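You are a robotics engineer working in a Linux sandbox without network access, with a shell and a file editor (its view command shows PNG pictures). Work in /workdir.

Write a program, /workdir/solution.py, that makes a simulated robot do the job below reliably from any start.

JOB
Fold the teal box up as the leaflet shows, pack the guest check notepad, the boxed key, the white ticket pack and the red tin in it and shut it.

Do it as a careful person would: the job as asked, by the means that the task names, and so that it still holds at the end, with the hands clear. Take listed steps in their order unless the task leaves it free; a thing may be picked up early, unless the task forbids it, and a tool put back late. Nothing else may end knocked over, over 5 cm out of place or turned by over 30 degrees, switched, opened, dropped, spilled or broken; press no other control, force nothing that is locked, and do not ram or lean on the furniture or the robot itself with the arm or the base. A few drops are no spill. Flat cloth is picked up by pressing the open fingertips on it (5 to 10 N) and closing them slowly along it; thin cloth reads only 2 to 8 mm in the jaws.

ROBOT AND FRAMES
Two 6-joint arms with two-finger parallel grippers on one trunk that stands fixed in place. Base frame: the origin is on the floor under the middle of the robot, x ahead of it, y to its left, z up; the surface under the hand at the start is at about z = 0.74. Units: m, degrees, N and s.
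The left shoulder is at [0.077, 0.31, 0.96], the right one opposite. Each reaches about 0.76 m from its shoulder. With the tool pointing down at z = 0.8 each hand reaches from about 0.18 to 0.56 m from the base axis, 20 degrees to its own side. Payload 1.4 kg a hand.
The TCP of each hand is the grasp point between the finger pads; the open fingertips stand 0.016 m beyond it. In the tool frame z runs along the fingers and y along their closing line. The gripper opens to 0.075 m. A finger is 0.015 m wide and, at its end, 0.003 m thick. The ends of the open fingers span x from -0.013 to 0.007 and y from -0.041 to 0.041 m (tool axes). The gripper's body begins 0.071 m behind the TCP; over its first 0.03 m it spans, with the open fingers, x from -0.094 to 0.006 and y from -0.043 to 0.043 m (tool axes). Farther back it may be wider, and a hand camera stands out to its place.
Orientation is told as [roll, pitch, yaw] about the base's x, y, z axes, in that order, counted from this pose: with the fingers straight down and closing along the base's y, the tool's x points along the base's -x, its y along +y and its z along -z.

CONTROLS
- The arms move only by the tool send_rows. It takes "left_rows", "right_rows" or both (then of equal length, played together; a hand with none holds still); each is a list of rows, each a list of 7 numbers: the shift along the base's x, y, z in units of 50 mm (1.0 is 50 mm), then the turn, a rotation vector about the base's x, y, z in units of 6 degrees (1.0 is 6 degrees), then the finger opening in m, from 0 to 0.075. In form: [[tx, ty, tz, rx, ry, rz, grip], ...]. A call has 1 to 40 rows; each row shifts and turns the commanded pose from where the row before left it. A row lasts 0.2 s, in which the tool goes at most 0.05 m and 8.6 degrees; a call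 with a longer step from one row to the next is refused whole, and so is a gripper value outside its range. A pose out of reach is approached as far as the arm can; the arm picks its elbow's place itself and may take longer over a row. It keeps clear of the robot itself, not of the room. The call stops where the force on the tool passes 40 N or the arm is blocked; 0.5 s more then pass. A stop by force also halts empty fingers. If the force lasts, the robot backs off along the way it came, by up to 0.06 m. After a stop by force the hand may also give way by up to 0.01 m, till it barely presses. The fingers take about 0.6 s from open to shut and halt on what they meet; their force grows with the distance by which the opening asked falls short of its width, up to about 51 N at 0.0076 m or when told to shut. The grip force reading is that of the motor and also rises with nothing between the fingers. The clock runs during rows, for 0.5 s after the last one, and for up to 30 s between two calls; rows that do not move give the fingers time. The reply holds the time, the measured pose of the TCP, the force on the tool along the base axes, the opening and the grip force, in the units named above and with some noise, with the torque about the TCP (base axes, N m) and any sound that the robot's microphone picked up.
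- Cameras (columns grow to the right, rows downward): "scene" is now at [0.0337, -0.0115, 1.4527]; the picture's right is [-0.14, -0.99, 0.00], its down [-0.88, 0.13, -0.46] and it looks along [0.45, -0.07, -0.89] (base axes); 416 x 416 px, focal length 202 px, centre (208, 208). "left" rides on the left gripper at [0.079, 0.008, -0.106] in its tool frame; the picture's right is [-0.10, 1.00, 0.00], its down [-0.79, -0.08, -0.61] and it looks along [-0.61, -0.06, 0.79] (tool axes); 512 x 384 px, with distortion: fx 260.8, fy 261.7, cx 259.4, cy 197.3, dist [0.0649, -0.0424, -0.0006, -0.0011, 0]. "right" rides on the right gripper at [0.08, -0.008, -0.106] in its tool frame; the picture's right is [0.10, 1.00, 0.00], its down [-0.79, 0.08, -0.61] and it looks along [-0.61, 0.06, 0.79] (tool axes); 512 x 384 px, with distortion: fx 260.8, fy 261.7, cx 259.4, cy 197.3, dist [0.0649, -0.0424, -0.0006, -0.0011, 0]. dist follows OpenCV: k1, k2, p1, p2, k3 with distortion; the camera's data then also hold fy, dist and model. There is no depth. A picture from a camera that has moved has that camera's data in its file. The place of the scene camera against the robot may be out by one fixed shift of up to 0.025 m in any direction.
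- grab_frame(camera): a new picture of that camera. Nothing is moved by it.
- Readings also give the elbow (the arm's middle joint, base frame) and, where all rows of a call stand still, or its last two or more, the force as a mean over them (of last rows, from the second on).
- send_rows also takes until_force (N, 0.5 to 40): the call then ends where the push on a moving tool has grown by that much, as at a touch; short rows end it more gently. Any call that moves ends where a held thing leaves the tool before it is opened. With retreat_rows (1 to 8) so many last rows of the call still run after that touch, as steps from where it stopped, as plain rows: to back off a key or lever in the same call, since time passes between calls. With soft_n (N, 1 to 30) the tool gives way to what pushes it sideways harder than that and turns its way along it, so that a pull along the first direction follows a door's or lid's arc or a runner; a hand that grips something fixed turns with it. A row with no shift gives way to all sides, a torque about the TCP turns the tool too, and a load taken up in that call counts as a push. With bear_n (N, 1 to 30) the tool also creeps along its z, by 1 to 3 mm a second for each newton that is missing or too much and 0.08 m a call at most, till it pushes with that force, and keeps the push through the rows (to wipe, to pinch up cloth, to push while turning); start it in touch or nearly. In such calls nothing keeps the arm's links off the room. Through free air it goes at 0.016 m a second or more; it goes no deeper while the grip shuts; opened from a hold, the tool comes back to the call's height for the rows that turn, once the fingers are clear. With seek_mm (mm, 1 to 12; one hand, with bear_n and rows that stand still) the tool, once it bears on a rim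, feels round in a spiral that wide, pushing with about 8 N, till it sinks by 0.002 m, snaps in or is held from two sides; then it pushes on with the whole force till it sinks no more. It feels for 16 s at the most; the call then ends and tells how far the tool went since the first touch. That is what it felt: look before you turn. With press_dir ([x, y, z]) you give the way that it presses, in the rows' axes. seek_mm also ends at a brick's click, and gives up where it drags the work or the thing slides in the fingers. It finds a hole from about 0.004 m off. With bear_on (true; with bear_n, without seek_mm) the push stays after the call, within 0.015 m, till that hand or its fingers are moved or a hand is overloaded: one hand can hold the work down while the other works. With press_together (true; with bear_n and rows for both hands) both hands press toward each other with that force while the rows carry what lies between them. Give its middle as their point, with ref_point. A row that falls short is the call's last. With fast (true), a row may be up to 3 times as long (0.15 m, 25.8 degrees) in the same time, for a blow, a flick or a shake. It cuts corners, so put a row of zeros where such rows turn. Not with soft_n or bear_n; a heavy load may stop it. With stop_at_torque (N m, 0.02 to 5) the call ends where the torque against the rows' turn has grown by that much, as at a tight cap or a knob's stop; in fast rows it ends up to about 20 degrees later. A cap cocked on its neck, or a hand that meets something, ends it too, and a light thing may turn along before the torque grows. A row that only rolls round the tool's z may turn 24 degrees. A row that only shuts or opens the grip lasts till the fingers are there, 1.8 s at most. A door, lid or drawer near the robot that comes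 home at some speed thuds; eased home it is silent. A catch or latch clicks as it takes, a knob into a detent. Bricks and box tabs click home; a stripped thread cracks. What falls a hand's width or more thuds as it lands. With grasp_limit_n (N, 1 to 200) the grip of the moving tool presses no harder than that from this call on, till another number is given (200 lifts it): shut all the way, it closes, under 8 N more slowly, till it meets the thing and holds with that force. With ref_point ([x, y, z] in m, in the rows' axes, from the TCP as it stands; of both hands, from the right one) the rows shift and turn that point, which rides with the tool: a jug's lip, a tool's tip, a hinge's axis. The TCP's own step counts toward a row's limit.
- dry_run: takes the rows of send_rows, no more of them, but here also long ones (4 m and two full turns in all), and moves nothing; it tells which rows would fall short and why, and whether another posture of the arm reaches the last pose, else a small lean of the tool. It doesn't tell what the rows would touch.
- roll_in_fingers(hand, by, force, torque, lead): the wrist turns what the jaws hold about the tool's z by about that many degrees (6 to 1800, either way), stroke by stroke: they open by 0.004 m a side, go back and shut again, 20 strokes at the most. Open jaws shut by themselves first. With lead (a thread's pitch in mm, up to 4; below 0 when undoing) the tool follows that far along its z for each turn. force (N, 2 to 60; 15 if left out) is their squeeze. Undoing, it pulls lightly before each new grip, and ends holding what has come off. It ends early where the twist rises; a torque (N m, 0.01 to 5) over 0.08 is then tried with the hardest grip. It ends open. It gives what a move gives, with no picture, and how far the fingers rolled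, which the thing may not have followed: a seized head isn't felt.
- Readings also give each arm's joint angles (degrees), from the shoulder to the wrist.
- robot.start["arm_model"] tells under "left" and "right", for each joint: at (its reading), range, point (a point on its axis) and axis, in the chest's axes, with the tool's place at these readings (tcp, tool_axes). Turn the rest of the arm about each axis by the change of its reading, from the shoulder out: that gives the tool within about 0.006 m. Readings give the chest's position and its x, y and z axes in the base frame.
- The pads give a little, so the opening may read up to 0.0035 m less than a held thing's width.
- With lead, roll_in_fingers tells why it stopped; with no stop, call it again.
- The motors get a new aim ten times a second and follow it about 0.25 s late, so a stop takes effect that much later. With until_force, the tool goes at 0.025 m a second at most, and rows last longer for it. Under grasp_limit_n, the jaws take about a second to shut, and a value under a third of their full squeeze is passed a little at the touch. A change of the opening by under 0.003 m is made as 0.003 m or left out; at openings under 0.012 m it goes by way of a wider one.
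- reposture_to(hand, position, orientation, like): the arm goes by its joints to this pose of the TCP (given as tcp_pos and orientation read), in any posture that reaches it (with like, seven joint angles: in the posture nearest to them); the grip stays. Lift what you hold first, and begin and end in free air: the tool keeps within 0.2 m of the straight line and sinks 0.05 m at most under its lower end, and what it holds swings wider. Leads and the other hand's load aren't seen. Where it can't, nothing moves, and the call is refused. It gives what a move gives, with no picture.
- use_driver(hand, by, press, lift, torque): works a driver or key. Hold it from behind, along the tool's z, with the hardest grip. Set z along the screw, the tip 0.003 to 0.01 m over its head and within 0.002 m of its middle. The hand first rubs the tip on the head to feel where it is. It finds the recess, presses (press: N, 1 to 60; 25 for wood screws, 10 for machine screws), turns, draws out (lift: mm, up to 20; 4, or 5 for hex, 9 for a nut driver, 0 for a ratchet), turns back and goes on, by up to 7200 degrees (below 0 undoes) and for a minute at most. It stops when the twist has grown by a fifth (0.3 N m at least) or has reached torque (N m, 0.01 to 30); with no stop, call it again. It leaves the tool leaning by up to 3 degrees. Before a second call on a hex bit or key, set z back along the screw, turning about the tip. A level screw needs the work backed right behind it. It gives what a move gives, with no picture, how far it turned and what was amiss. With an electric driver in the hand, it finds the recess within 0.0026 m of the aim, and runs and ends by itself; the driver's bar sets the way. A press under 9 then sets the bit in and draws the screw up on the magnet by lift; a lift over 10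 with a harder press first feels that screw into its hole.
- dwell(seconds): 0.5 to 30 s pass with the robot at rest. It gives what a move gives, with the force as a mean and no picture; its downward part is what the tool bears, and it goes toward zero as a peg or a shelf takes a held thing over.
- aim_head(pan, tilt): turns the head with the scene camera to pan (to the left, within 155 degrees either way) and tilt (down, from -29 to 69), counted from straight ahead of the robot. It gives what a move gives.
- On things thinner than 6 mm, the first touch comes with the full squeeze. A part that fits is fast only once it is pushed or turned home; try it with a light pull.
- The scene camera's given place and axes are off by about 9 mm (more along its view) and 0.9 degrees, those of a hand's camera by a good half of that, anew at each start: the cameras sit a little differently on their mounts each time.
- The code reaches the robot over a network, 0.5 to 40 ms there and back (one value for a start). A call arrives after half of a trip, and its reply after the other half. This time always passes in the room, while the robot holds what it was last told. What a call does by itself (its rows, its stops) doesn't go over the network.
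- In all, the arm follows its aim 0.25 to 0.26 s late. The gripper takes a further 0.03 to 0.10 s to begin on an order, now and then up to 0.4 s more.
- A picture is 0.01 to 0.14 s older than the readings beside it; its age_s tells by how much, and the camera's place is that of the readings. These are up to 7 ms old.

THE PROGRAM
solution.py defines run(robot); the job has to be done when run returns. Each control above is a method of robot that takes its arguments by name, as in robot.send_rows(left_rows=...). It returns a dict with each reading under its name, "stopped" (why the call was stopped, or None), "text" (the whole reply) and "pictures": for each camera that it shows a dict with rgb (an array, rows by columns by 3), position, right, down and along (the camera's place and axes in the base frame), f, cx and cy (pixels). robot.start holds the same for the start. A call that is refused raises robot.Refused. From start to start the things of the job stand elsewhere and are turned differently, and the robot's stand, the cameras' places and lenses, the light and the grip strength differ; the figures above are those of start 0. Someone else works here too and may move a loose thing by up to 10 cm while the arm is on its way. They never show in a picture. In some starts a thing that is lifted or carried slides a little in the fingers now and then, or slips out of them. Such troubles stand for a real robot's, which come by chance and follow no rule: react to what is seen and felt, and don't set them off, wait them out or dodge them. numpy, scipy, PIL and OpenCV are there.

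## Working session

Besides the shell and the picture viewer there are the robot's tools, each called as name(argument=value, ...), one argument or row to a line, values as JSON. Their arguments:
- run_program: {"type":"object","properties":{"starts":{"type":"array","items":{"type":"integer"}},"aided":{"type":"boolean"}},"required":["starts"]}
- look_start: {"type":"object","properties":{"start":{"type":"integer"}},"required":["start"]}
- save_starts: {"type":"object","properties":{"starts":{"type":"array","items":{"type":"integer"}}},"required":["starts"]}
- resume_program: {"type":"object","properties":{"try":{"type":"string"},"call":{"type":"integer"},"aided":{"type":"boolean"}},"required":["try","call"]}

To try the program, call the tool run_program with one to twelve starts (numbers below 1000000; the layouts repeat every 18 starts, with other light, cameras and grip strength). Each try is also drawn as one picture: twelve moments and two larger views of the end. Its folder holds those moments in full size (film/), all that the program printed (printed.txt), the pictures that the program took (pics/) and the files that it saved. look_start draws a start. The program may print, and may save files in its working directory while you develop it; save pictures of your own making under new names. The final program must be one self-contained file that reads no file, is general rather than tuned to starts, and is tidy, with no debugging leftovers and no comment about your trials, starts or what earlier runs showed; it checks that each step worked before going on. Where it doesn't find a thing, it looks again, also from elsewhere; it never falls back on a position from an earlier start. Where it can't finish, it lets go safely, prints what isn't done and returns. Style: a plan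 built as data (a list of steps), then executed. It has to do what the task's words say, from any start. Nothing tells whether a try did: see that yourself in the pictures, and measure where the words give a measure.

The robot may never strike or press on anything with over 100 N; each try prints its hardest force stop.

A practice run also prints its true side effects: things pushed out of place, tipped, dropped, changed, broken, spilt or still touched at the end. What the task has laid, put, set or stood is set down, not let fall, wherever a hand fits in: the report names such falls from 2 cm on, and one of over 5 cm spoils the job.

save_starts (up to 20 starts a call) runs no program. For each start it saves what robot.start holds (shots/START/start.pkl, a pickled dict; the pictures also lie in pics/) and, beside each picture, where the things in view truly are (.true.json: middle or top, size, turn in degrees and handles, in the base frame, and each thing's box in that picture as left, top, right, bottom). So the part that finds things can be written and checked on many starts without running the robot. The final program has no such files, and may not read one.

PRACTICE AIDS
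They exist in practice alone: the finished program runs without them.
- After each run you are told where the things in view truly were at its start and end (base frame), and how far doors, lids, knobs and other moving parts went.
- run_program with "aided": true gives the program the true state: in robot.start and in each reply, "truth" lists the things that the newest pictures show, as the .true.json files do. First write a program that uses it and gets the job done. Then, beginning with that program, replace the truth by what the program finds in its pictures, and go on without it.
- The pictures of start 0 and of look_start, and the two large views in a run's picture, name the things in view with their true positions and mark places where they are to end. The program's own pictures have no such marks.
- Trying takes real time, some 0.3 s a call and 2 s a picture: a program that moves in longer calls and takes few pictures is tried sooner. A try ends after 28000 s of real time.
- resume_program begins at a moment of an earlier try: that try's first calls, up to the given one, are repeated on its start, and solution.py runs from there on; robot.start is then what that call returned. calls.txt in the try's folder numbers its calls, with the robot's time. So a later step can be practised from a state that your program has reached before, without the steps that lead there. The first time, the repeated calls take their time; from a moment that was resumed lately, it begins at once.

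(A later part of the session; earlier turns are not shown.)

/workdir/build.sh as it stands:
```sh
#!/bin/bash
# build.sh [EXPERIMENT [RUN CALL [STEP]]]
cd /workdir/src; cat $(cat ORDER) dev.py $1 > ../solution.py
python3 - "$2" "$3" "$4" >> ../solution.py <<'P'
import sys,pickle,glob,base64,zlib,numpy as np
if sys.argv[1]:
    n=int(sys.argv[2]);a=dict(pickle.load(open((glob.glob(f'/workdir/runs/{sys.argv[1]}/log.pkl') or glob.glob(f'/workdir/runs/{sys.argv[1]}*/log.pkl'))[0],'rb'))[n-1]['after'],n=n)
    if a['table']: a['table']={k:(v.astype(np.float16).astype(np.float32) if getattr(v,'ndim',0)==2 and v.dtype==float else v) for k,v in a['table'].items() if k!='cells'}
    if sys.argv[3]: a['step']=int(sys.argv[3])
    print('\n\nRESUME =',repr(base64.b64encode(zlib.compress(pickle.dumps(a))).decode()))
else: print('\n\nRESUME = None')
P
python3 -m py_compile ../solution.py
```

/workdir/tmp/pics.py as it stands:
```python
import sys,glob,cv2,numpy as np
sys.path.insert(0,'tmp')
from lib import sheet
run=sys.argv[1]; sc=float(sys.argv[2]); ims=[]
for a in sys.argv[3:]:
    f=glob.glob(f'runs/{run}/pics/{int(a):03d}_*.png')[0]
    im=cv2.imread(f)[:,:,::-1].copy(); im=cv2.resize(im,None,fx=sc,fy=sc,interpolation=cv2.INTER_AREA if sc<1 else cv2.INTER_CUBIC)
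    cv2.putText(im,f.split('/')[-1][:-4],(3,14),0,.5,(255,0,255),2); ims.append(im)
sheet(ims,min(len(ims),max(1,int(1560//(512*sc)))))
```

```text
truly, parts that move: teal box left back ear turns from 90 (shut) to 0 (open) degrees: 0 at the start, -14.3 to 153 on the way, 88.8 at the end; teal box back wall turns from 90 (shut) to 0 (open) degrees: -0 at the start, -1.4 to 90.4 on the way, 87.9 at the end; teal box left lid wing turns from 90 (shut) to 0 (open) degrees: 0 at the start, 0 to 155.5 on the way, 91.2 at the end; teal box lid turns from 90 (shut) to 0 (open) degrees: 0 at the start, -1.4 to 93.1 on the way, 93.1 at the end; teal box left side turns from 90 (shut) to 0 (open) degrees: 0 at the start, 0 to 144.9 on the way, 89.4 at the end; teal box lid flap turns from 90 (shut) to 0 (open) degrees: -0 at the start, -0 to 105.6 on the way, 86.8 at the end; teal box right back ear turns from 90 (shut) to 0 (open) degrees: 0 at the start, -7.1 to 152.6 on the way, 90 at the end; teal box right lid wing turns from 90 (shut) to 0 (open) degrees: 0 at the start, 0 to 161 on the way, 95.7 at the end
The box is folded, packed and shut.

start 3039: the program ran to its end; ended at 1236 s after 694 calls; force stops 0; side effects: none; picture: runs/111_start3039/film.png
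truly, at the start (base frame, m): teal box middle [0.387, -0.188, 0.741], turned -18.0 degrees; guest check notepad middle [0.439, 0.121, 0.75], turned -90.0 degrees; teal box inside top [0.387, -0.186, 0.742], turned -18.0 degrees; boxed key middle [0.315, 0.125, 0.748], turned 63.0 degrees; white ticket pack middle [0.612, 0.144, 0.748], turned 91.0 degrees; red tin middle [0.598, 0.233, 0.748], turned 119.0 degrees; teal box front wall middle [0.355, -0.285, 0.741], turned to -0.0 degrees (shut 90.0, open 0.0); teal box back wall middle [0.419, -0.09, 0.741], turned to -0.0 degrees (shut 90.0, open 0.0); teal box left side middle [0.265, -0.147, 0.741], turned to 0.0 degrees (shut 90.0, open 0.0); teal box wall top middle [0.346, -0.313, 0.741], turned to -0.0 degrees (shut 90.0, open 0.0); teal box right side middle [0.509, -0.228, 0.741], turned to -0.0 degrees (shut 90.0, open 0.0); teal box left front ear middle [0.233, -0.244, 0.741], turned to 0.0 degrees (shut 90.0, open 0.0); teal box inner wall middle [0.336, -0.341, 0.741], turned to -0.0 degrees (shut 90.0, open 0.0); teal box left back ear middle [0.297, -0.051, 0.741], turned to 0.0 degrees (shut 90.0, open 0.0); teal box right front ear middle [0.477, -0.324, 0.741], turned to -0.0 degrees (shut 90.0, open 0.0); teal box right back ear middle [0.54, -0.131, 0.741], turned to 0.0 degrees (shut 90.0, open 0.0)
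truly, at the end (base frame, m): red tin middle [0.375, -0.326, 0.766], turned 158.0 degrees; teal box left lid wing middle [0.3, -0.391, 0.774], turned to 95.0 degrees (shut 90.0, open 0.0); teal box left side middle [0.295, -0.395, 0.769], turned to 89.4 degrees (shut 90.0, open 0.0); teal box wall top middle [0.417, -0.422, 0.796], turned to 88.1 degrees (shut 90.0, open 0.0); teal box lid middle [0.386, -0.35, 0.795], turned to 92.8 degrees (shut 90.0, open 0.0); teal box lid flap middle [0.414, -0.416, 0.771], turned to 87.1 degrees (shut 90.0, open 0.0); teal box inner wall middle [0.416, -0.419, 0.769], turned to 91.2 degrees (shut 90.0, open 0.0); teal box front wall middle [0.418, -0.424, 0.769], turned to 89.5 degrees (shut 90.0, open 0.0); teal box back wall middle [0.359, -0.286, 0.769], turned to 87.9 degrees (shut 90.0, open 0.0); short divider middle [0.316, -0.625, 0.755], turned -90.0 degrees; short divider middle [0.35, -0.625, 0.755], turned -90.0 degrees; divider rest middle [0.35, -0.625, 0.746], turned -90.0 degrees; long divider middle [0.384, -0.625, 0.755], turned -90.0 degrees; teal box right side middle [0.481, -0.316, 0.769], turned to 90.2 degrees (shut 90.0, open 0.0); keepsake box lid middle [0.52, -0.608, 0.756], turned -90.0 degrees
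truly, parts that move: teal box front wall turns from 90 (shut) to 0 (open) degrees: -0 at the start, -0.2 to 90.5 on the way, 89.5 at the end; teal box back wall turns from 90 (shut) to 0 (open) degrees: -0 at the start, -0.6 to 90.4 on the way, 87.9 at the end; teal box left side turns from 90 (shut) to 0 (open) degrees: 0 at the start, 0 to 144.2 on the way, 89.4 at the end; teal box wall top turns from 90 (shut) to 0 (open) degrees: -0 at the start, -1 to 90.1 on the way, 88.1 at the end; teal box right side turns from 90 (shut) to 0 (open) degrees: -0 at the start, -0 to 150.7 on the way, 90.2 at the end; teal box left front ear turns from 90 (shut) to 0 (open) degrees: 0 at the start, 0 to 153.7 on the way, 89.6 at the end; teal box inner wall turns from 90 (shut) to 0 (open) degrees: -0 at the start, -0.2 to 130.1 on the way, 91.2 at the end; teal box left back ear turns from 90 (shut) to 0 (open) degrees: 0 at the start, -13 to 151.9 on the way, 90 at the end
The box is folded, packed and shut.

start 3040: the program ran to its end; ended at 1280 s after 696 calls; force stops 1, the hardest at 40 N; side effects: none; picture: runs/111_start3040/film.png
truly, at the start (base frame, m): teal box middle [0.43, -0.277, 0.741], turned 15.0 degrees; guest check notepad middle [0.46, 0.153, 0.748], turned -28.0 degrees; teal box inside top [0.43, -0.276, 0.742], turned 15.0 degrees; boxed key middle [0.333, 0.161, 0.748], turned -73.0 degrees; white ticket pack middle [0.551, 0.19, 0.748], turned 160.0 degrees; red tin middle [0.67, 0.078, 0.748], turned 168.0 degrees; teal box left lid wing middle [0.263, -0.11, 0.741], turned to 0.0 degrees (shut 90.0, open 0.0); teal box lid middle [0.378, -0.083, 0.741], turned to 0.0 degrees (shut 90.0, open 0.0); teal box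 left back ear middle [0.28, -0.212, 0.741], turned to 0.0 degrees (shut 90.0, open 0.0); teal box back wall middle [0.404, -0.178, 0.741], turned to -0.0 degrees (shut 90.0, open 0.0); teal box lid flap middle [0.354, 0.008, 0.741], turned to -0.0 degrees (shut 90.0, open 0.0); teal box left side middle [0.306, -0.31, 0.741], turned to 0.0 degrees (shut 90.0, open 0.0); teal box right lid wing middle [0.492, -0.049, 0.741], turned to 0.0 degrees (shut 90.0, open 0.0); teal box right back ear middle [0.528, -0.146, 0.741], turned to 0.0 degrees (shut 90.0, open 0.0); teal box right side middle [0.554, -0.244, 0.741], turned to 0.0 degrees (shut 90.0, open 0.0); teal box left front ear middle [0.332, -0.408, 0.741], turned to -0.0 degrees (shut 90.0, open 0.0)
truly, at the end (base frame, m): red tin middle [0.424, -0.348, 0.766], turned -165.0 degrees; teal box left lid wing middle [0.344, -0.416, 0.775], turned to 95.1 degrees (shut 90.0, open 0.0); teal box left side middle [0.339, -0.419, 0.769], turned to 89.3 degrees (shut 90.0, open 0.0); teal box lid middle [0.434, -0.381, 0.796], turned to 92.1 degrees (shut 90.0, open 0.0); teal box wall top middle [0.459, -0.455, 0.796], turned to 88.1 degrees (shut 90.0, open 0.0); teal box inner wall middle [0.458, -0.453, 0.769], turned to 91.1 degrees (shut 90.0, open 0.0); teal box front wall middle [0.459, -0.457, 0.769], turned to 89.5 degrees (shut 90.0, open 0.0); teal box back wall middle [0.411, -0.315, 0.769], turned to 87.9 degrees (shut 90.0, open 0.0); short divider middle [0.316, -0.675, 0.755], turned -90.0 degrees; short divider middle [0.35, -0.675, 0.755], turned -90.0 degrees; divider rest middle [0.35, -0.675, 0.746], turned -90.0 degrees; long divider middle [0.384, -0.675, 0.755], turned -90.0 degrees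; teal box right side middle [0.531, -0.354, 0.769], turned to 89.3 degrees (shut 90.0, open 0.0); keepsake box lid middle [0.52, -0.658, 0.756], turned -90.0 degrees
truly, parts that move: teal box left lid wing turns from 90 (shut) to 0 (open) degrees: 0 at the start, 0 to 160.7 on the way, 95.1 at the end; teal box lid turns from 90 (shut) to 0 (open) degrees: 0 at the start, -2.1 to 92.1 on the way, 92.1 at the end; teal box left back ear turns from 90 (shut) to 0 (open) degrees: 0 at the start, -13 to 152.6 on the way, 83.4 at the end; teal box back wall turns from 90 (shut) to 0 (open) degrees: -0 at the start, -0.6 to 90.4 on the way, 87.9 at the end; teal box lid flap turns from 90 (shut) to 0 (open) degrees: -0 at the start, -0.1 to 112.7 on the way, 87.8 at the end; teal box left side turns from 90 (shut) to 0 (open) degrees: 0 at the start, 0 to 144.2 on the way, 89.3 at the end; teal box right lid wing turns from 90 (shut) to 0 (open) degrees: 0 at the start, 0 to 160.3 on the way, 95.2 at the end; teal box right back ear turns from 90 (shut) to 0 (open) degrees: 0 at the start, -14.3 to 148.3 on the way, 86.6 at the end
The box is folded, packed and shut.

start 3041: the program ran to its end; ended at 1144 s after 637 calls; force stops 0; side effects: none; picture: runs/111_start3041/film.png
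truly, at the start (base frame, m): teal box middle [0.402, -0.272, 0.741], turned 18.0 degrees; guest check notepad middle [0.433, 0.203, 0.748], turned -15.0 degrees; teal box inside top [0.402, -0.271, 0.742], turned 18.0 degrees; boxed key middle [0.321, 0.165, 0.748], turned -65.0 degrees; white ticket pack middle [0.567, 0.214, 0.748], turned -99.0 degrees; red tin middle [0.553, 0.074, 0.748], turned 68.0 degrees; teal box back wall middle [0.371, -0.175, 0.741], turned to -0.0 degrees (shut 90.0, open 0.0); teal box lid middle [0.34, -0.081, 0.741], turned to -0.0 degrees (shut 90.0, open 0.0); teal box left back ear middle [0.249, -0.215, 0.741], turned to 0.0 degrees (shut 90.0, open 0.0); teal box right back ear middle [0.493, -0.136, 0.741], turned to 0.0 degrees (shut 90.0, open 0.0); teal box left lid wing middle [0.226, -0.114, 0.741], turned to 0.0 degrees (shut 90.0, open 0.0); teal box right lid wing middle [0.452, -0.041, 0.741], turned to 0.0 degrees (shut 90.0, open 0.0); teal box left side middle [0.28, -0.312, 0.741], turned to 0.0 degrees (shut 90.0, open 0.0); teal box right side middle [0.524, -0.233, 0.741], turned to 0.0 degrees (shut 90.0, open 0.0); teal box lid flap middle [0.311, 0.008, 0.741], turned to -0.0 degrees (shut 90.0, open 0.0); teal box front wall middle [0.433, -0.37, 0.741], turned to -0.0 degrees (shut 90.0, open 0.0)
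truly, at the end (base frame, m): white ticket pack middle [0.452, -0.371, 0.766], turned 116.0 degrees; red tin middle [0.42, -0.324, 0.766], turned 102.0 degrees; teal box left lid wing middle [0.347, -0.391, 0.775], turned to 95.2 degrees (shut 90.0, open 0.0); teal box left side middle [0.343, -0.395, 0.769], turned to 89.2 degrees (shut 90.0, open 0.0); teal box lid middle [0.431, -0.346, 0.797], turned to 91.6 degrees (shut 90.0, open 0.0); teal box wall top middle [0.465, -0.417, 0.796], turned to 86.7 degrees (shut 90.0, open 0.0); short divider middle [0.316, -0.625, 0.755], turned -90.0 degrees; short divider middle [0.35, -0.625, 0.755], turned -90.0 degrees; teal box lid flap middle [0.463, -0.411, 0.774], turned to 88.2 degrees (shut 90.0, open 0.0); teal box inner wall middle [0.464, -0.414, 0.769], turned to 92.5 degrees (shut 90.0, open 0.0); teal box front wall middle [0.466, -0.419, 0.769], turned to 89.5 degrees (shut 90.0, open 0.0); divider rest middle [0.35, -0.625, 0.746], turned -90.0 degrees; teal box back wall middle [0.401, -0.283, 0.769], turned to 87.9 degrees (shut 90.0, open 0.0); long divider middle [0.384, -0.625, 0.755], turned -90.0 degrees; teal box right side middle [0.525, -0.307, 0.769], turned to 89.2 degrees (shut 90.0, open 0.0); keepsake box lid middle [0.52, -0.608, 0.756], turned -90.0 degrees
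truly, parts that move: teal box back wall turns from 90 (shut) to 0 (open) degrees: -0 at the start, -0.2 to 90.4 on the way, 87.9 at the end; teal box lid turns from 90 (shut) to 0 (open) degrees: -0 at the start, -1.3 to 91.6 on the way, 91.6 at the end; teal box left back ear turns from 90 (shut) to 0 (open) degrees: 0 at the start, -8.1 to 152.3 on the way, 90 at the end; teal box right back ear turns from 90 (shut) to 0 (open) degrees: 0 at the start, -17.4 to 152.9 on the way, 90 at the end; teal box left lid wing turns from 90 (shut) to 0 (open) degrees: 0 at the start, 0 to 160.3 on the way, 95.2 at the end; teal box right lid wing turns from 90 (shut) to 0 (open) degrees: 0 at the start, 0 to 157.3 on the way, 90.1 at the end; teal box left side turns from 90 (shut) to 0 (open) degrees: 0 at the start, 0 to 142.4 on the way, 89.2 at the end; teal box right side turns from 90 (shut) to 0 (open) degrees: 0 at the start, 0 to 145.5 on the way, 89.2 at the end
The box is folded, packed and shut.

start 3042: the program ran to its end; ended at 1124 s after 641 calls; force stops 0; side effects: none; picture: runs/111_start3042/film.png
truly, at the start (base frame, m): teal box middle [0.442, -0.293, 0.741], turned -3.0 degrees; guest check notepad middle [0.525, 0.176, 0.748], turned 109.0 degrees; teal box inside top [0.442, -0.292, 0.742], turned -3.0 degrees; boxed key middle [0.41, 0.143, 0.748], turned -101.0 degrees; white ticket pack middle [0.635, 0.149, 0.748], turned 20.0 degrees; red tin middle [0.408, 0.257, 0.748], turned 173.0 degrees; teal box left back ear middle [0.318, -0.186, 0.741], turned to 0.0 degrees (shut 90.0, open 0.0); teal box back wall middle [0.446, -0.191, 0.741], turned to -0.0 degrees (shut 90.0, open 0.0); teal box left lid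 wing middle [0.332, -0.084, 0.741], turned to 0.0 degrees (shut 90.0, open 0.0); teal box left side middle [0.313, -0.288, 0.741], turned to 0.0 degrees (shut 90.0, open 0.0); teal box lid middle [0.451, -0.093, 0.741], turned to 0.0 degrees (shut 90.0, open 0.0); teal box left front ear middle [0.309, -0.389, 0.741], turned to -0.0 degrees (shut 90.0, open 0.0); teal box lid flap middle [0.455, 0.001, 0.741], turned to -0.0 degrees (shut 90.0, open 0.0); teal box right back ear middle [0.575, -0.198, 0.741], turned to 0.0 degrees (shut 90.0, open 0.0); teal box front wall middle [0.437, -0.396, 0.741], turned to -0.0 degrees (shut 90.0, open 0.0); teal box right lid wing middle [0.57, -0.095, 0.741], turned to 0.0 degrees (shut 90.0, open 0.0)
truly, at the end (base frame, m): boxed key middle [0.451, -0.341, 0.75], turned -149.0 degrees; white ticket pack middle [0.453, -0.338, 0.766], turned -58.0 degrees; red tin middle [0.418, -0.292, 0.766], turned -78.0 degrees; teal box left lid wing middle [0.354, -0.37, 0.774], turned to 93.8 degrees (shut 90.0, open 0.0); teal box left side middle [0.351, -0.374, 0.769], turned to 89.4 degrees (shut 90.0, open 0.0); teal box lid middle [0.434, -0.316, 0.795], turned to 92.7 degrees (shut 90.0, open 0.0); teal box wall top middle [0.476, -0.382, 0.796], turned to 86.3 degrees (shut 90.0, open 0.0); short divider middle [0.366, -0.625, 0.755], turned -90.0 degrees; teal box lid flap middle [0.472, -0.377, 0.771], turned to 87.2 degrees (shut 90.0, open 0.0); teal box inner wall middle [0.474, -0.38, 0.769], turned to 92.9 degrees (shut 90.0, open 0.0); teal box front wall middle [0.477, -0.384, 0.769], turned to 89.5 degrees (shut 90.0, open 0.0); short divider middle [0.4, -0.625, 0.755], turned -90.0 degrees; teal box back wall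 middle [0.397, -0.257, 0.769], turned to 87.9 degrees (shut 90.0, open 0.0); divider rest middle [0.4, -0.625, 0.746], turned -90.0 degrees; long divider middle [0.434, -0.625, 0.755], turned -90.0 degrees; teal box right back ear middle [0.46, -0.221, 0.769], turned to 89.6 degrees (shut 90.0, open 0.0)
truly, parts that move: teal box left back ear turns from 90 (shut) to 0 (open) degrees: 0 at the start, -18.1 to 152.3 on the way, 88.6 at the end; teal box back wall turns from 90 (shut) to 0 (open) degrees: -0 at the start, -1 to 90.4 on the way, 87.9 at the end; teal box left lid wing turns from 90 (shut) to 0 (open) degrees: 0 at the start, 0 to 157.7 on the way, 93.8 at the end; teal box left side turns from 90 (shut) to 0 (open) degrees: 0 at the start, 0 to 145.7 on the way, 89.4 at the end; teal box lid turns from 90 (shut) to 0 (open) degrees: 0 at the start, -1.4 to 92.7 on the way, 92.7 at the end; teal box left front ear turns from 90 (shut) to 0 (open) degrees: -0 at the start, -18.2 to 152.6 on the way, 89.6 at the end; teal box lid flap turns from 90 (shut) to 0 (open) degrees: -0 at the start, -0.1 to 110 on the way, 87.2 at the end; teal box right back ear turns from 90 (shut) to 0 (open) degrees: 0 at the start, -14.6 to 150.7 on the way, 89.6 at the end
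The box is folded, packed and shut.

start 3043: the program ran to its end; ended at 1220 s after 700 calls; force stops 0; side effects: none; picture: runs/111_start3043/film.png
truly, at the start (base frame, m): teal box middle [0.343, -0.285, 0.741], turned 16.0 degrees; guest check notepad middle [0.361, 0.087, 0.749], turned -176.0 degrees; teal box inside top [0.342, -0.284, 0.742], turned 16.0 degrees; boxed key middle [0.237, 0.056, 0.75], turned -81.0 degrees; white ticket pack middle [0.497, 0.046, 0.748], turned 26.0 degrees; red tin middle [0.491, -0.046, 0.748], turned -142.0 degrees; teal box back wall middle [0.314, -0.187, 0.741], turned to -0.0 degrees (shut 90.0, open 0.0); teal box front wall middle [0.371, -0.383, 0.741], turned to -0.0 degrees (shut 90.0, open 0.0); teal box right side middle [0.466, -0.249, 0.741], turned to 0.0 degrees (shut 90.0, open 0.0); teal box left side middle [0.219, -0.321, 0.741], turned to -0.0 degrees (shut 90.0, open 0.0); teal box lid flap middle [0.26, -0.001, 0.741], turned to -0.0 degrees (shut 90.0, open 0.0); teal box right back ear middle [0.437, -0.152, 0.741], turned to 0.0 degrees (shut 90.0, open 0.0); teal box wall top middle [0.379, -0.412, 0.741], turned to -0.0 degrees (shut 90.0, open 0.0); teal box left back ear middle [0.191, -0.223, 0.741], turned to 0.0 degrees (shut 90.0, open 0.0); teal box right front ear middle [0.494, -0.347, 0.741], turned to -0.0 degrees (shut 90.0, open 0.0); teal box inner wall middle [0.388, -0.44, 0.741], turned to -0.0 degrees (shut 90.0, open 0.0)
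truly, at the end (base frame, m): white ticket pack middle [0.387, -0.41, 0.766], turned -75.0 degrees; red tin middle [0.374, -0.353, 0.766], turned 97.0 degrees; teal box left lid wing middle [0.286, -0.408, 0.774], turned to 92.0 degrees (shut 90.0, open 0.0); teal box left side middle [0.282, -0.411, 0.769], turned to 89.3 degrees (shut 90.0, open 0.0); teal box lid middle [0.379, -0.38, 0.796], turned to 92.4 degrees (shut 90.0, open 0.0); teal box wall top middle [0.398, -0.456, 0.796], turned to 88.7 degrees (shut 90.0, open 0.0); teal box lid flap middle [0.397, -0.45, 0.772], turned to 87.4 degrees (shut 90.0, open 0.0); teal box inner wall middle [0.398, -0.453, 0.769], turned to 90.5 degrees (shut 90.0, open 0.0); teal box front wall middle [0.399, -0.458, 0.769], turned to 89.5 degrees (shut 90.0, open 0.0); teal box back wall middle [0.361, -0.312, 0.769], turned to 87.8 degrees (shut 90.0, open 0.0); teal box right side middle [0.478, -0.36, 0.769], turned to 89.3 degrees (shut 90.0, open 0.0); short divider middle [0.266, -0.725, 0.755], turned -90.0 degrees; short divider middle [0.3, -0.725, 0.755], turned -90.0 degrees; long divider middle [0.334, -0.725, 0.755], turned -90.0 degrees; divider rest middle [0.3, -0.725, 0.746], turned -90.0 degrees; keepsake box lid middle [0.47, -0.708, 0.756], turned -90.0 degrees
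truly, parts that move: teal box back wall turns from 90 (shut) to 0 (open) degrees: -0 at the start, -1.2 to 90.4 on the way, 87.8 at the end; teal box front wall turns from 90 (shut) to 0 (open) degrees: -0 at the start, -0.3 to 90.5 on the way, 89.5 at the end; teal box right side turns from 90 (shut) to 0 (open) degrees: 0 at the start, 0 to 146.6 on the way, 89.3 at the end; teal box left side turns from 90 (shut) to 0 (open) degrees: -0 at the start, -0 to 142.6 on the way, 89.3 at the end; teal box lid flap turns from 90 (shut) to 0 (open) degrees: -0 at the start, -0.1 to 105.6 on the way, 87.4 at the end; teal box right back ear turns from 90 (shut) to 0 (open) degrees: 0 at the start, -20.8 to 152.3 on the way, 88.6 at the end; teal box wall top turns from 90 (shut) to 0 (open) degrees: -0 at the start, -0.8 to 89.8 on the way, 88.7 at the end; teal box left back ear turns from 90 (shut) to 0 (open) degrees: 0 at the start, -9.7 to 152.4 on the way, 88.7 at the end
The box is folded, packed and shut.

start 3044: the program ran to its end; ended at 1406 s after 777 calls; force stops 1, the hardest at 40 N; side effects: none; picture: runs/111_start3044/film.png
truly, at the start (base frame, m): teal box middle [0.429, -0.271, 0.741], turned 21.0 degrees; guest check notepad middle [0.491, 0.124, 0.748], turned 7.0 degrees; teal box inside top [0.428, -0.27, 0.742], turned 21.0 degrees; boxed key middle [0.373, 0.098, 0.749], turned 131.0 degrees; white ticket pack middle [0.574, 0.023, 0.748], turned 139.0 degrees; red tin middle [0.671, 0.031, 0.748], turned -118.0 degrees; teal box back wall middle [0.393, -0.175, 0.741], turned to -0.0 degrees (shut 90.0, open 0.0); teal box lid middle [0.358, -0.083, 0.741], turned to -0.0 degrees (shut 90.0, open 0.0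); teal box left back ear middle [0.273, -0.221, 0.741], turned to 0.0 degrees (shut 90.0, open 0.0); teal box lid flap middle [0.325, 0.006, 0.741], turned to -0.0 degrees (shut 90.0, open 0.0); teal box left lid wing middle [0.246, -0.121, 0.741], turned to -0.0 degrees (shut 90.0, open 0.0); teal box right back ear middle [0.513, -0.131, 0.741], turned to 0.0 degrees (shut 90.0, open 0.0); teal box right lid wing middle [0.468, -0.038, 0.741], turned to 0.0 degrees (shut 90.0, open 0.0); teal box left side middle [0.308, -0.316, 0.741], turned to -0.0 degrees (shut 90.0, open 0.0); teal box right side middle [0.549, -0.226, 0.741], turned to 0.0 degrees (shut 90.0, open 0.0); teal box front wall middle [0.464, -0.366, 0.741], turned to -0.0 degrees (shut 90.0, open 0.0)
truly, at the end (base frame, m): red tin middle [0.411, -0.319, 0.766], turned -85.0 degrees; teal box left lid wing middle [0.337, -0.39, 0.773], turned to 93.9 degrees (shut 90.0, open 0.0); teal box left side middle [0.333, -0.395, 0.769], turned to 89.5 degrees (shut 90.0, open 0.0); teal box lid middle [0.423, -0.348, 0.794], turned to 93.7 degrees (shut 90.0, open 0.0); teal box wall top middle [0.456, -0.419, 0.796], turned to 88.4 degrees (shut 90.0, open 0.0); teal box inner wall middle [0.454, -0.416, 0.769], turned to 90.8 degrees (shut 90.0, open 0.0); teal box front wall middle [0.457, -0.421, 0.769], turned to 89.5 degrees (shut 90.0, open 0.0); teal box back wall middle [0.394, -0.284, 0.769], turned to 87.9 degrees (shut 90.0, open 0.0); short divider middle [0.366, -0.675, 0.755], turned -90.0 degrees; short divider middle [0.4, -0.675, 0.755], turned -90.0 degrees; divider rest middle [0.4, -0.675, 0.746], turned -90.0 degrees; long divider middle [0.434, -0.675, 0.755], turned -90.0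 degrees; teal box right side middle [0.518, -0.311, 0.769], turned to 89.5 degrees (shut 90.0, open 0.0)
truly, parts that move: teal box back wall turns from 90 (shut) to 0 (open) degrees: -0 at the start, -0.9 to 90.4 on the way, 87.9 at the end; teal box lid turns from 90 (shut) to 0 (open) degrees: -0 at the start, -1.4 to 93.7 on the way, 93.7 at the end; teal box left back ear turns from 90 (shut) to 0 (open) degrees: 0 at the start, -11 to 153 on the way, 88.9 at the end; teal box lid flap turns from 90 (shut) to 0 (open) degrees: -0 at the start, -0.1 to 112.3 on the way, 86.3 at the end; teal box left lid wing turns from 90 (shut) to 0 (open) degrees: -0 at the start, -0 to 158.1 on the way, 93.9 at the end; teal box right back ear turns from 90 (shut) to 0 (open) degrees: 0 at the start, -8.9 to 143 on the way, 90 at the end; teal box right lid wing turns from 90 (shut) to 0 (open) degrees: 0 at the start, 0 to 158 on the way, 93.5 at the end; teal box left side turns from 90 (shut) to 0 (open) degrees: -0 at the start, -0 to 143.2 on the way, 89.5 at the end
The box is folded, packed and shut.

start 3045: the program ran to its end; ended at 1229 s after 705 calls; force stops 0; side effects: none; picture: runs/111_start3045/film.png
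truly, at the start (base frame, m): teal box middle [0.401, -0.252, 0.741], turned 6.0 degrees; guest check notepad middle [0.553, 0.141, 0.748], turned -83.0 degrees; teal box inside top [0.401, -0.251, 0.742], turned 6.0 degrees; boxed key middle [0.367, 0.183, 0.748], turned -108.0 degrees; white ticket pack middle [0.571, 0.24, 0.748], turned 32.0 degrees; red tin middle [0.51, 0.055, 0.748], turned -13.0 degrees; teal box left lid wing middle [0.26, -0.062, 0.741], turned to 0.0 degrees (shut 90.0, open 0.0); teal box lid middle [0.379, -0.052, 0.741], turned to 0.0 degrees (shut 90.0, open 0.0); teal box left back ear middle [0.262, -0.165, 0.741], turned to 0.0 degrees (shut 90.0, open 0.0); teal box back wall middle [0.39, -0.15, 0.741], turned to -0.0 degrees (shut 90.0, open 0.0); teal box lid flap middle [0.369, 0.042, 0.741], turned to -0.0 degrees (shut 90.0, open 0.0); teal box left side middle [0.273, -0.266, 0.741], turned to 0.0 degrees (shut 90.0, open 0.0); teal box right lid wing middle [0.497, -0.036, 0.741], turned to 0.0 degrees (shut 90.0, open 0.0); teal box right back ear middle [0.517, -0.137, 0.741], turned to 0.0 degrees (shut 90.0, open 0.0); teal box right side middle [0.529, -0.238, 0.741], turned to 0.0 degrees (shut 90.0, open 0.0); teal box left front ear middle [0.284, -0.367, 0.741], turned to -0.0 degrees (shut 90.0, open 0.0)
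truly, at the end (base frame, m): white ticket pack middle [0.338, -0.412, 0.766], turned -91.0 degrees; teal box wall top middle [0.339, -0.46, 0.796], turned to 87.6 degrees (shut 90.0, open 0.0); teal box left lid wing middle [0.244, -0.384, 0.774], turned to 93.9 degrees (shut 90.0, open 0.0); teal box lid middle [0.34, -0.382, 0.795], turned to 93.0 degrees (shut 90.0, open 0.0); teal box left side middle [0.239, -0.387, 0.769], turned to 89.4 degrees (shut 90.0, open 0.0); teal box lid flap middle [0.339, -0.454, 0.77], turned to 86.9 degrees (shut 90.0, open 0.0); teal box inner wall middle [0.339, -0.458, 0.769], turned to 91.6 degrees (shut 90.0, open 0.0); teal box front wall middle [0.339, -0.463, 0.769], turned to 89.5 degrees (shut 90.0, open 0.0); teal box back wall middle [0.341, -0.312, 0.769], turned to 87.9 degrees (shut 90.0, open 0.0); short divider middle [0.266, -0.625, 0.755], turned -90.0 degrees; short divider middle [0.3, -0.625, 0.755], turned -90.0 degrees; teal box right side middle [0.441, -0.389, 0.769], turned to 89.4 degrees (shut 90.0, open 0.0); long divider middle [0.334, -0.625, 0.755], turned -90.0 degrees; divider rest middle [0.3, -0.625, 0.746], turned -90.0 degrees; keepsake box lid middle [0.47, -0.608, 0.756], turned -90.0 degrees
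truly, parts that move: teal box left lid wing turns from 90 (shut) to 0 (open) degrees: 0 at the start, 0 to 159 on the way, 93.9 at the end; teal box lid turns from 90 (shut) to 0 (open) degrees: 0 at the start, -1.2 to 93 on the way, 93 at the end; teal box left back ear turns from 90 (shut) to 0 (open) degrees: 0 at the start, -8.3 to 153 on the way, 88.9 at the end; teal box back wall turns from 90 (shut) to 0 (open) degrees: -0 at the start, -1 to 90.4 on the way, 87.9 at the end; teal box lid flap turns from 90 (shut) to 0 (open) degrees: -0 at the start, -0.1 to 112.3 on the way, 86.9 at the end; teal box left side turns from 90 (shut) to 0 (open) degrees: 0 at the start, 0 to 141.9 on the way, 89.4 at the end; teal box right lid wing turns from 90 (shut) to 0 (open) degrees: 0 at the start, 0 to 160.7 on the way, 96 at the end; teal box right back ear turns from 90 (shut) to 0 (open) degrees: 0 at the start, -7.2 to 145.8 on the way, 85 at the end
The box is folded, packed and shut.

start 3046: the program ran to its end; ended at 1283 s after 729 calls; force stops 0; side effects: none; picture: runs/111_start3046/film.png
truly, at the start (base frame, m): teal box middle [0.395, -0.255, 0.741], turned -18.0 degrees; guest check notepad middle [0.473, 0.194, 0.748], turned 6.0 degrees; teal box inside top [0.395, -0.254, 0.742], turned -18.0 degrees; boxed key middle [0.368, 0.236, 0.748], turned 102.0 degrees; white ticket pack middle [0.542, 0.299, 0.748], turned -84.0 degrees; red tin middle [0.565, 0.092, 0.748], turned -35.0 degrees; teal box left back ear middle [0.304, -0.119, 0.741], turned to 0.0 degrees (shut 90.0, open 0.0); teal box left lid wing middle [0.345, -0.024, 0.741], turned to 0.0 degrees (shut 90.0, open 0.0); teal box left side middle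 [0.272, -0.215, 0.741], turned to 0.0 degrees (shut 90.0, open 0.0); teal box back wall middle [0.426, -0.158, 0.741], turned to -0.0 degrees (shut 90.0, open 0.0); teal box lid middle [0.457, -0.064, 0.741], turned to 0.0 degrees (shut 90.0, open 0.0); teal box lid flap middle [0.486, 0.026, 0.741], turned to -0.0 degrees (shut 90.0, open 0.0); teal box left front ear middle [0.241, -0.312, 0.741], turned to -0.0 degrees (shut 90.0, open 0.0); teal box front wall middle [0.363, -0.352, 0.741], turned to -0.0 degrees (shut 90.0, open 0.0); teal box right lid wing middle [0.571, -0.098, 0.741], turned to 0.0 degrees (shut 90.0, open 0.0); teal box right back ear middle [0.548, -0.198, 0.741], turned to 0.0 degrees (shut 90.0, open 0.0)
truly, at the end (base frame, m): red tin middle [0.411, -0.255, 0.766], turned -79.0 degrees; teal box left lid wing middle [0.344, -0.331, 0.774], turned to 94.8 degrees (shut 90.0, open 0.0); teal box left side middle [0.34, -0.335, 0.769], turned to 89.3 degrees (shut 90.0, open 0.0); short divider middle [0.316, -0.575, 0.755], turned -90.0 degrees; short divider middle [0.35, -0.575, 0.755], turned -90.0 degrees; divider rest middle [0.35, -0.575, 0.746], turned -90.0 degrees; long divider middle [0.384, -0.575, 0.755], turned -90.0 degrees; teal box wall top middle [0.464, -0.347, 0.796], turned to 87.4 degrees (shut 90.0, open 0.0); teal box lid middle [0.425, -0.279, 0.796], turned to 92.5 degrees (shut 90.0, open 0.0); teal box lid flap middle [0.461, -0.342, 0.772], turned to 87.4 degrees (shut 90.0, open 0.0); teal box inner wall middle [0.462, -0.344, 0.769], turned to 91.9 degrees (shut 90.0, open 0.0); teal box front wall middle [0.465, -0.349, 0.769], turned to 89.5 degrees (shut 90.0, open 0.0); teal box back wall middle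 [0.389, -0.219, 0.769], turned to 87.8 degrees (shut 90.0, open 0.0); keepsake box lid middle [0.52, -0.558, 0.756], turned -90.0 degrees; teal box right side middle [0.515, -0.234, 0.769], turned to 90.1 degrees (shut 90.0, open 0.0)
truly, parts that move: teal box left back ear turns from 90 (shut) to 0 (open) degrees: 0 at the start, -9.2 to 152.5 on the way, 90 at the end; teal box left lid wing turns from 90 (shut) to 0 (open) degrees: 0 at the start, 0 to 159.7 on the way, 94.8 at the end; teal box left side turns from 90 (shut) to 0 (open) degrees: 0 at the start, 0 to 142.3 on the way, 89.3 at the end; teal box back wall turns from 90 (shut) to 0 (open) degrees: -0 at the start, -1.3 to 90.4 on the way, 87.8 at the end; teal box lid turns from 90 (shut) to 0 (open) degrees: 0 at the start, -1 to 92.5 on the way, 92.5 at the end; teal box lid flap turns from 90 (shut) to 0 (open) degrees: -0 at the start, -0 to 105.5 on the way, 87.4 at the end; teal box left front ear turns from 90 (shut) to 0 (open) degrees: -0 at the start, -9.2 to 152.7 on the way, 89.6 at the end; teal box front wall turns from 90 (shut) to 0 (open) degrees: -0 at the start, -0.3 to 90.5 on the way, 89.5 at the end
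The box is folded, packed and shut.

start 3047: the program ran to its end; ended at 1445 s after 890 calls; force stops 3, the hardest at 40 N; side effects: none; picture: runs/111_start3047/film.png
truly, at the start (base frame, m): teal box middle [0.424, -0.185, 0.741], turned -167.0 degrees; guest check notepad middle [0.521, 0.139, 0.748], turned -79.0 degrees; teal box inside top [0.424, -0.186, 0.742], turned -167.0 degrees; boxed key middle [0.365, 0.148, 0.748], turned 172.0 degrees; white ticket pack middle [0.651, 0.155, 0.748], turned 156.0 degrees; red tin middle [0.628, 0.068, 0.748], turned -110.0 degrees; teal box right front ear middle [0.276, -0.116, 0.741], turned to -0.0 degrees (shut 90.0, open 0.0); teal box right side middle [0.299, -0.214, 0.741], turned to 0.0 degrees (shut 90.0, open 0.0); teal box front wall middle [0.4, -0.085, 0.741], turned to -0.0 degrees (shut 90.0, open 0.0); teal box wall top middle [0.393, -0.056, 0.741], turned to -0.0 degrees (shut 90.0, open 0.0); teal box inner wall middle [0.387, -0.028, 0.741], turned to -0.0 degrees (shut 90.0, open 0.0); teal box right back ear middle [0.322, -0.313, 0.741], turned to 0.0 degrees (shut 90.0, open 0.0); teal box back wall middle [0.447, -0.284, 0.741], turned to -0.0 degrees (shut 90.0, open 0.0); teal box left front ear middle [0.525, -0.057, 0.741], turned to -0.0 degrees (shut 90.0, open 0.0); teal box left side middle [0.549, -0.155, 0.741], turned to 0.0 degrees (shut 90.0, open 0.0); teal box right lid wing middle [0.355, -0.411, 0.741], turned to 0.0 degrees (shut 90.0, open 0.0)
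truly, at the end (base frame, m): teal box middle [0.449, -0.296, 0.741], turned 30.0 degrees; guest check notepad middle [0.521, 0.139, 0.748], turned -79.0 degrees; teal box inside top [0.448, -0.295, 0.742], turned 30.0 degrees; boxed key middle [0.365, 0.148, 0.748], turned 172.0 degrees; white ticket pack middle [0.651, 0.155, 0.748], turned 156.0 degrees; red tin middle [0.628, 0.068, 0.748], turned -110.0 degrees; teal box left side middle [0.361, -0.346, 0.769], turned to 89.6 degrees (shut 90.0, open 0.0); teal box left front ear middle [0.422, -0.395, 0.768], turned to 89.6 degrees (shut 90.0, open 0.0); teal box left back ear middle [0.35, -0.268, 0.768], turned to 88.4 degrees (shut 90.0, open 0.0); short divider middle [0.366, -0.625, 0.755], turned -90.0 degrees; teal box wall top middle [0.485, -0.359, 0.796], turned to 91.4 degrees (shut 90.0, open 0.0); short divider middle [0.4, -0.625, 0.755], turned -90.0 degrees; divider rest middle [0.4, -0.625, 0.746], turned -90.0 degrees; teal box inner wall middle [0.483, -0.357, 0.769], turned to 87.9 degrees (shut 90.0, open 0.0); teal box front wall middle [0.486, -0.361, 0.769], turned to 89.5 degrees (shut 90.0, open 0.0); long divider middle [0.434, -0.625, 0.755], turned -90.0 degrees
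truly, parts that move: teal box right front ear turns from 90 (shut) to 0 (open) degrees: -0 at the start, -30.2 to 148.2 on the way, 89.6 at the end; teal box right side turns from 90 (shut) to 0 (open) degrees: 0 at the start, 0 to 150.7 on the way, 89.4 at the end; teal box front wall turns from 90 (shut) to 0 (open) degrees: -0 at the start, -0.2 to 90.5 on the way, 89.5 at the end; teal box wall top turns from 90 (shut) to 0 (open) degrees: -0 at the start, -0.5 to 91.8 on the way, 91.4 at the end; teal box inner wall turns from 90 (shut) to 0 (open) degrees: -0 at the start, -0.7 to 129.9 on the way, 87.9 at the end; teal box right back ear turns from 90 (shut) to 0 (open) degrees: 0 at the start, -30.1 to 144.4 on the way, 83.4 at the end; teal box back wall turns from 90 (shut) to 0 (open) degrees: -0 at the start, -2.4 to 2.5 on the way, -0 at the end; teal box left front ear turns from 90 (shut) to 0 (open) degrees: -0 at the start, -17.9 to 152.8 on the way, 89.6 at the end
Trying again: the fingers did not get hold of the side-.
Trying again: the box does not look as it should.
Trying again: the front wall is not between the fingers.
Trying again: the front wall is not between the fingers.
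Trying again: the front wall is not between the fingers.
Stopped: the front wall is not between the fingers. Not done: fold up the back wall; lay the box ready; pack the guest check notepad; pack the boxed key; pack the white ticket pack; pack the red tin; shut the lid.
```

```bash
cd /workdir; tail -62 runs/111_start3047/calls.txt | awk '{printf "%s:%s ", $1, substr($4,1,4)}'; echo; ls runs/111_start3047/pics | grep png | sort -n | tail -24 | tr '\n' ' '; P=$(ls runs/111_start3047/pics | grep right.png | sort -n | tail -6 | cut -d_ -f1); python3 tmp/pics.py 111_start3047 1 $P
```

```text
829:send 830:send 831:send 832:send 833:dwel 834:send 835:send 836:send 837:send 838:grab 839:grab 840:send 841:grab 842:grab 843:send 844:grab 845:grab 846:send 847:send 848:send 849:send 850:send 851:send 852:send 853:grab 854:grab 855:send 856:grab 857:grab 858:send 859:send 860:send 861:send 862:send 863:grab 864:send 865:grab 866:grab 867:send 868:send 869:send 870:send 871:send 872:grab 873:send 874:grab 875:grab 876:send 877:send 878:send 879:send 880:send 881:grab 882:send 883:grab 884:grab 885:send 886:repo 887:send 888:send 889:send 890:send 
818_right.png 832_scene.png 833_right.png 849_scene.png 850_right.png 868_scene.png 869_right.png 871_scene.png 872_right.png 874_scene.png 875_right.png 883_scene.png 884_right.png 886_scene.png 887_right.png 893_scene.png 895_scene.png 896_right.png 902_scene.png 904_scene.png 905_right.png 911_scene.png 913_scene.png 914_right.png 
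```

View /workdir/tmp/a.png

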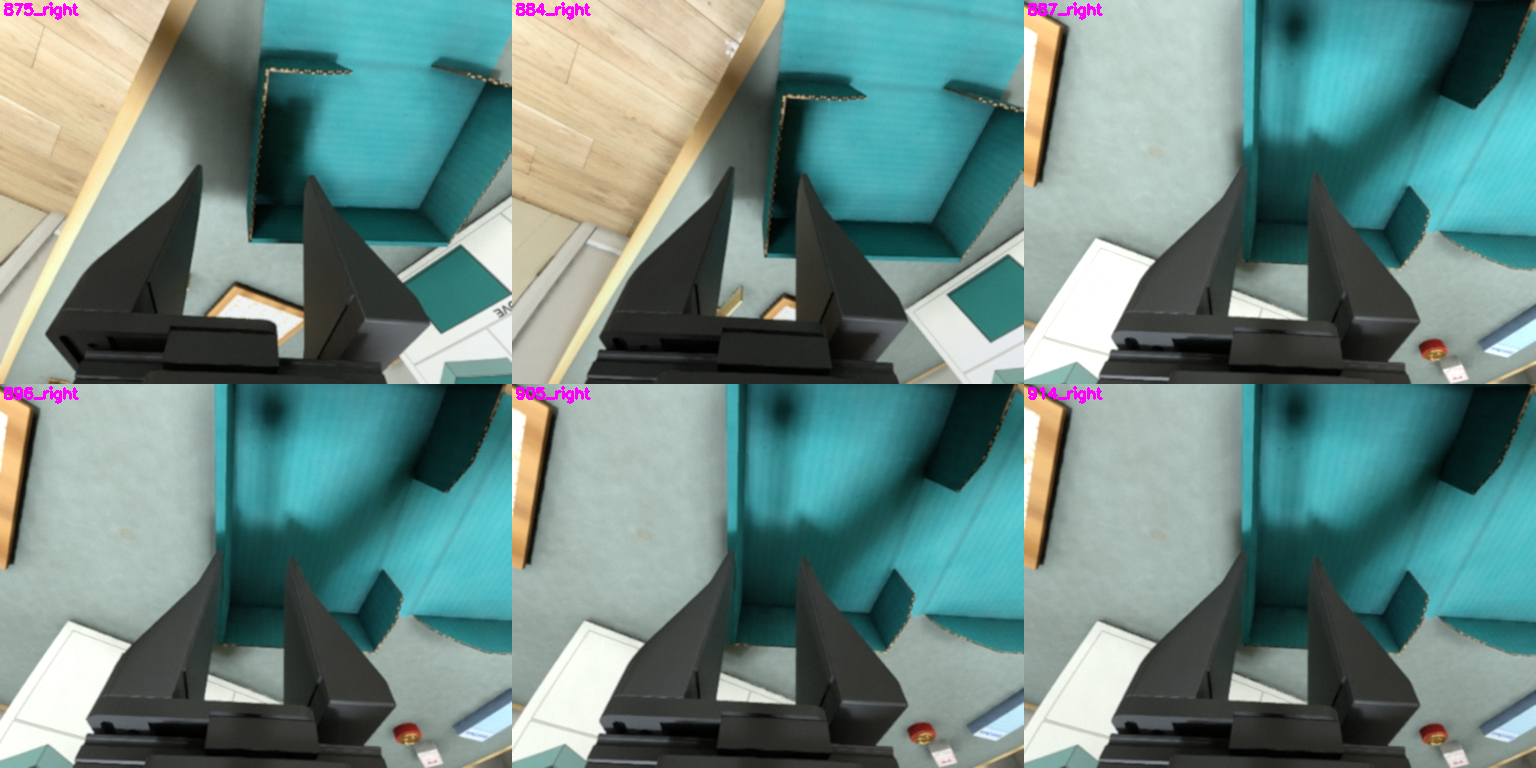

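```bash
cd /workdir && ./build.sh "" && sed -n 1,60p src/dev.py | cut -c1-190; cat runs/111_start3047/pics/887_right.json | tr -d ' \n'
```

```text
import pickle, time, traceback, sys, copy, base64
LOG, TRUE, STATE = [], {}, dict(step=0, shift=np.eye(4), grip={})
OUT = open('dev.txt', 'w')
np.set_printoptions(precision=3, suppress=True, linewidth=200)
TN = {'front': 'front wall', 'top': 'wall top', 'inner': 'inner wall', 'back': 'back wall', 'lid': 'lid', 'flap': 'lid flap'}
for _n, _w in (('-', 'left'), ('+', 'right')):
    TN.update({'side' + _n: _w + ' side', 'wing' + _n: _w + ' lid wing', 'front ear' + _n: _w + ' front ear', 'back ear' + _n: _w + ' back ear'})
_call = Rig.call
LOOKING = True
JOB = None


def say(*a):
    print(f'#{len(LOG)}', *a, file=OUT, flush=True)


def snapshot():
    job = JOB
    if LOG and job:
        rig = job.rig
        LOG[-1]['after'] = dict(bases=dict(rig.bases), offsets=dict(rig.offsets), mounts=dict(rig.mounts), aim=copy.deepcopy(rig.aim), grip={**rig.grip, **STATE['grip']}, true=dict(TRUE),
                                box=job.box and (job.box.T, dict(job.box.angles)), doubts=job.doubts, mats=job.mats, things=dict(job.things), brought=set(job.brought),
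                                table=rig.table and dict(vars(rig.table)), head=rig.head, step=STATE['step'], shift=STATE['shift'])


def restore(job, a):
    rig = job.rig
    rig.offsets, rig.mounts, rig.aim, rig.grip, rig.head = a['offsets'], a['mounts'], dict(a['aim']), dict(a['grip']), a['head']
    rig.bases = a.get('bases', rig.bases)
    job.box, job.doubts, job.mats, job.things = a['box'] and Box(*a['box']), a['doubts'], a['mats'], dict(a['things'])
    job.brought = set(a.get('brought', [n for n in job.things if n not in job.loose_things()]))
    if a['table']:
        rig.table = Table.__new__(Table)
        vars(rig.table).update(a['table'])
        rig.table.cells = grid(frame(None, Table.CORNER), *(np.arange(n) * Table.CELL for n in Table.SHAPE))
    TRUE.update(a['true'])
    STATE.update(step=a['step'], shift=a['shift'])


def _logged(self, control, **kw):
    snapshot()
    try:
        r = _call(self, control, **kw)
    except Failed as e:
        say('  !! refused', str(e)[:250])
        raise
    for h in HANDS:
        if h + '_rows' in kw and control == 'send_rows':
            STATE['grip'][h] = kw[h + '_rows'][-1][6]
    rec = {k: v for k, v in r.items() if k not in ('pictures', 'truth', 'arm_model')}
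    if control == 'grab_frame':
        for t in r.get('truth') or []:
            TRUE[t['name']] = t
        rec.update(pictures={kw['camera']: r['pictures'][kw['camera']]}, true=dict(TRUE))
    f, stack = sys._getframe(1), []
    while f and len(stack) < 8:
        stack.append(f.f_code.co_name)
        f = f.f_back
{"position":[0.3918,-0.3852,0.9567],"right":[-0.4968,0.8672,-0.0354],"down":[0.6604,0.4042,0.6329],"along":[0.5631,0.291,-0.7734],"f":260.8,"cx":259.4,"cy":197.3,"fy":261.7,"dist":[0.0649,-0.0424,-0.0006,-0.0011,0],"model":"radial","age_s":0.028}
```

run_program(
  starts=[3047],
  aided=false,
)

```text
start 3047: the program ran to its end; ended at 1301 s after 795 calls; force stops 4, the hardest at 40 N; side effects: order box roll is still touched; picture: runs/112_start3047/film.png
truly, at the start (base frame, m): teal box middle [0.424, -0.185, 0.741], turned -167.0 degrees; guest check notepad middle [0.521, 0.139, 0.748], turned -79.0 degrees; teal box inside top [0.424, -0.186, 0.742], turned -167.0 degrees; boxed key middle [0.365, 0.148, 0.748], turned 172.0 degrees; white ticket pack middle [0.651, 0.155, 0.748], turned 156.0 degrees; red tin middle [0.628, 0.068, 0.748], turned -110.0 degrees; teal box right front ear middle [0.276, -0.116, 0.741], turned to -0.0 degrees (shut 90.0, open 0.0); teal box right side middle [0.299, -0.214, 0.741], turned to 0.0 degrees (shut 90.0, open 0.0); teal box front wall middle [0.4, -0.085, 0.741], turned to -0.0 degrees (shut 90.0, open 0.0); teal box wall top middle [0.393, -0.056, 0.741], turned to -0.0 degrees (shut 90.0, open 0.0); teal box inner wall middle [0.387, -0.028, 0.741], turned to -0.0 degrees (shut 90.0, open 0.0); teal box right back ear middle [0.322, -0.313, 0.741], turned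 to 0.0 degrees (shut 90.0, open 0.0); teal box back wall middle [0.447, -0.284, 0.741], turned to -0.0 degrees (shut 90.0, open 0.0); teal box left front ear middle [0.525, -0.057, 0.741], turned to -0.0 degrees (shut 90.0, open 0.0); teal box left side middle [0.549, -0.155, 0.741], turned to 0.0 degrees (shut 90.0, open 0.0); teal box right lid wing middle [0.355, -0.411, 0.741], turned to 0.0 degrees (shut 90.0, open 0.0)
truly, at the end (base frame, m): teal box middle [0.434, -0.284, 0.741], turned 30.0 degrees; guest check notepad middle [0.521, 0.139, 0.748], turned -79.0 degrees; teal box inside top [0.433, -0.283, 0.742], turned 30.0 degrees; boxed key middle [0.365, 0.148, 0.748], turned 172.0 degrees; white ticket pack middle [0.651, 0.155, 0.748], turned 156.0 degrees; red tin middle [0.628, 0.068, 0.748], turned -110.0 degrees; teal box wall top middle [0.47, -0.347, 0.796], turned to 89.6 degrees (shut 90.0, open 0.0); teal box inner wall middle [0.469, -0.344, 0.769], turned to 89.9 degrees (shut 90.0, open 0.0); teal box front wall middle [0.471, -0.349, 0.769], turned to 89.8 degrees (shut 90.0, open 0.0); teal box left front ear middle [0.408, -0.383, 0.769], turned to 90.1 degrees (shut 90.0, open 0.0); teal box right front ear middle [0.532, -0.31, 0.769], turned to 90.2 degrees (shut 90.0, open 0.0); teal box left side middle [0.346, -0.335, 0.769], turned to 89.3 degrees (shut 90.0, open 0.0); teal box right side middle [0.521, -0.233, 0.769], turned to 89.3 degrees (shut 90.0, open 0.0); teal box left back ear middle [0.335, -0.258, 0.769], turned to 89.2 degrees (shut 90.0, open 0.0); teal box right back ear middle [0.459, -0.185, 0.769], turned to 87.8 degrees (shut 90.0, open 0.0); teal box back wall middle [0.382, -0.196, 0.741], turned to -0.0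 degrees (shut 90.0, open 0.0)
truly, parts that move: teal box right front ear turns from 90 (shut) to 0 (open) degrees: -0 at the start, -27.7 to 153 on the way, 90.2 at the end; teal box right side turns from 90 (shut) to 0 (open) degrees: 0 at the start, 0 to 149.6 on the way, 89.3 at the end; teal box front wall turns from 90 (shut) to 0 (open) degrees: -0 at the start, -0.3 to 90.5 on the way, 89.8 at the end; teal box wall top turns from 90 (shut) to 0 (open) degrees: -0 at the start, -0.1 to 90 on the way, 89.6 at the end; teal box inner wall turns from 90 (shut) to 0 (open) degrees: -0 at the start, -0.1 to 127.5 on the way, 89.9 at the end; teal box right back ear turns from 90 (shut) to 0 (open) degrees: 0 at the start, -27.7 to 150.7 on the way, 87.8 at the end; teal box back wall turns from 90 (shut) to 0 (open) degrees: -0 at the start, -2.3 to 2.1 on the way, -0 at the end; teal box left front ear turns from 90 (shut) to 0 (open) degrees: -0 at the start, -10.3 to 152.3 on the way, 90.1 at the end
631 Trying again: an arm was stopped on its way: stopped in row 7 (right hand): the force on the tool passed its limit at 40 N (the readings are from after the stop); the commanded pose is now the measured one.
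768 Trying again: the front wall is not between the fingers.
777 Trying again: the front wall is not between the fingers.
786 Trying again: the front wall is not between the fingers.
795 STOPPED in step 11 the front wall is not between the fingers
```

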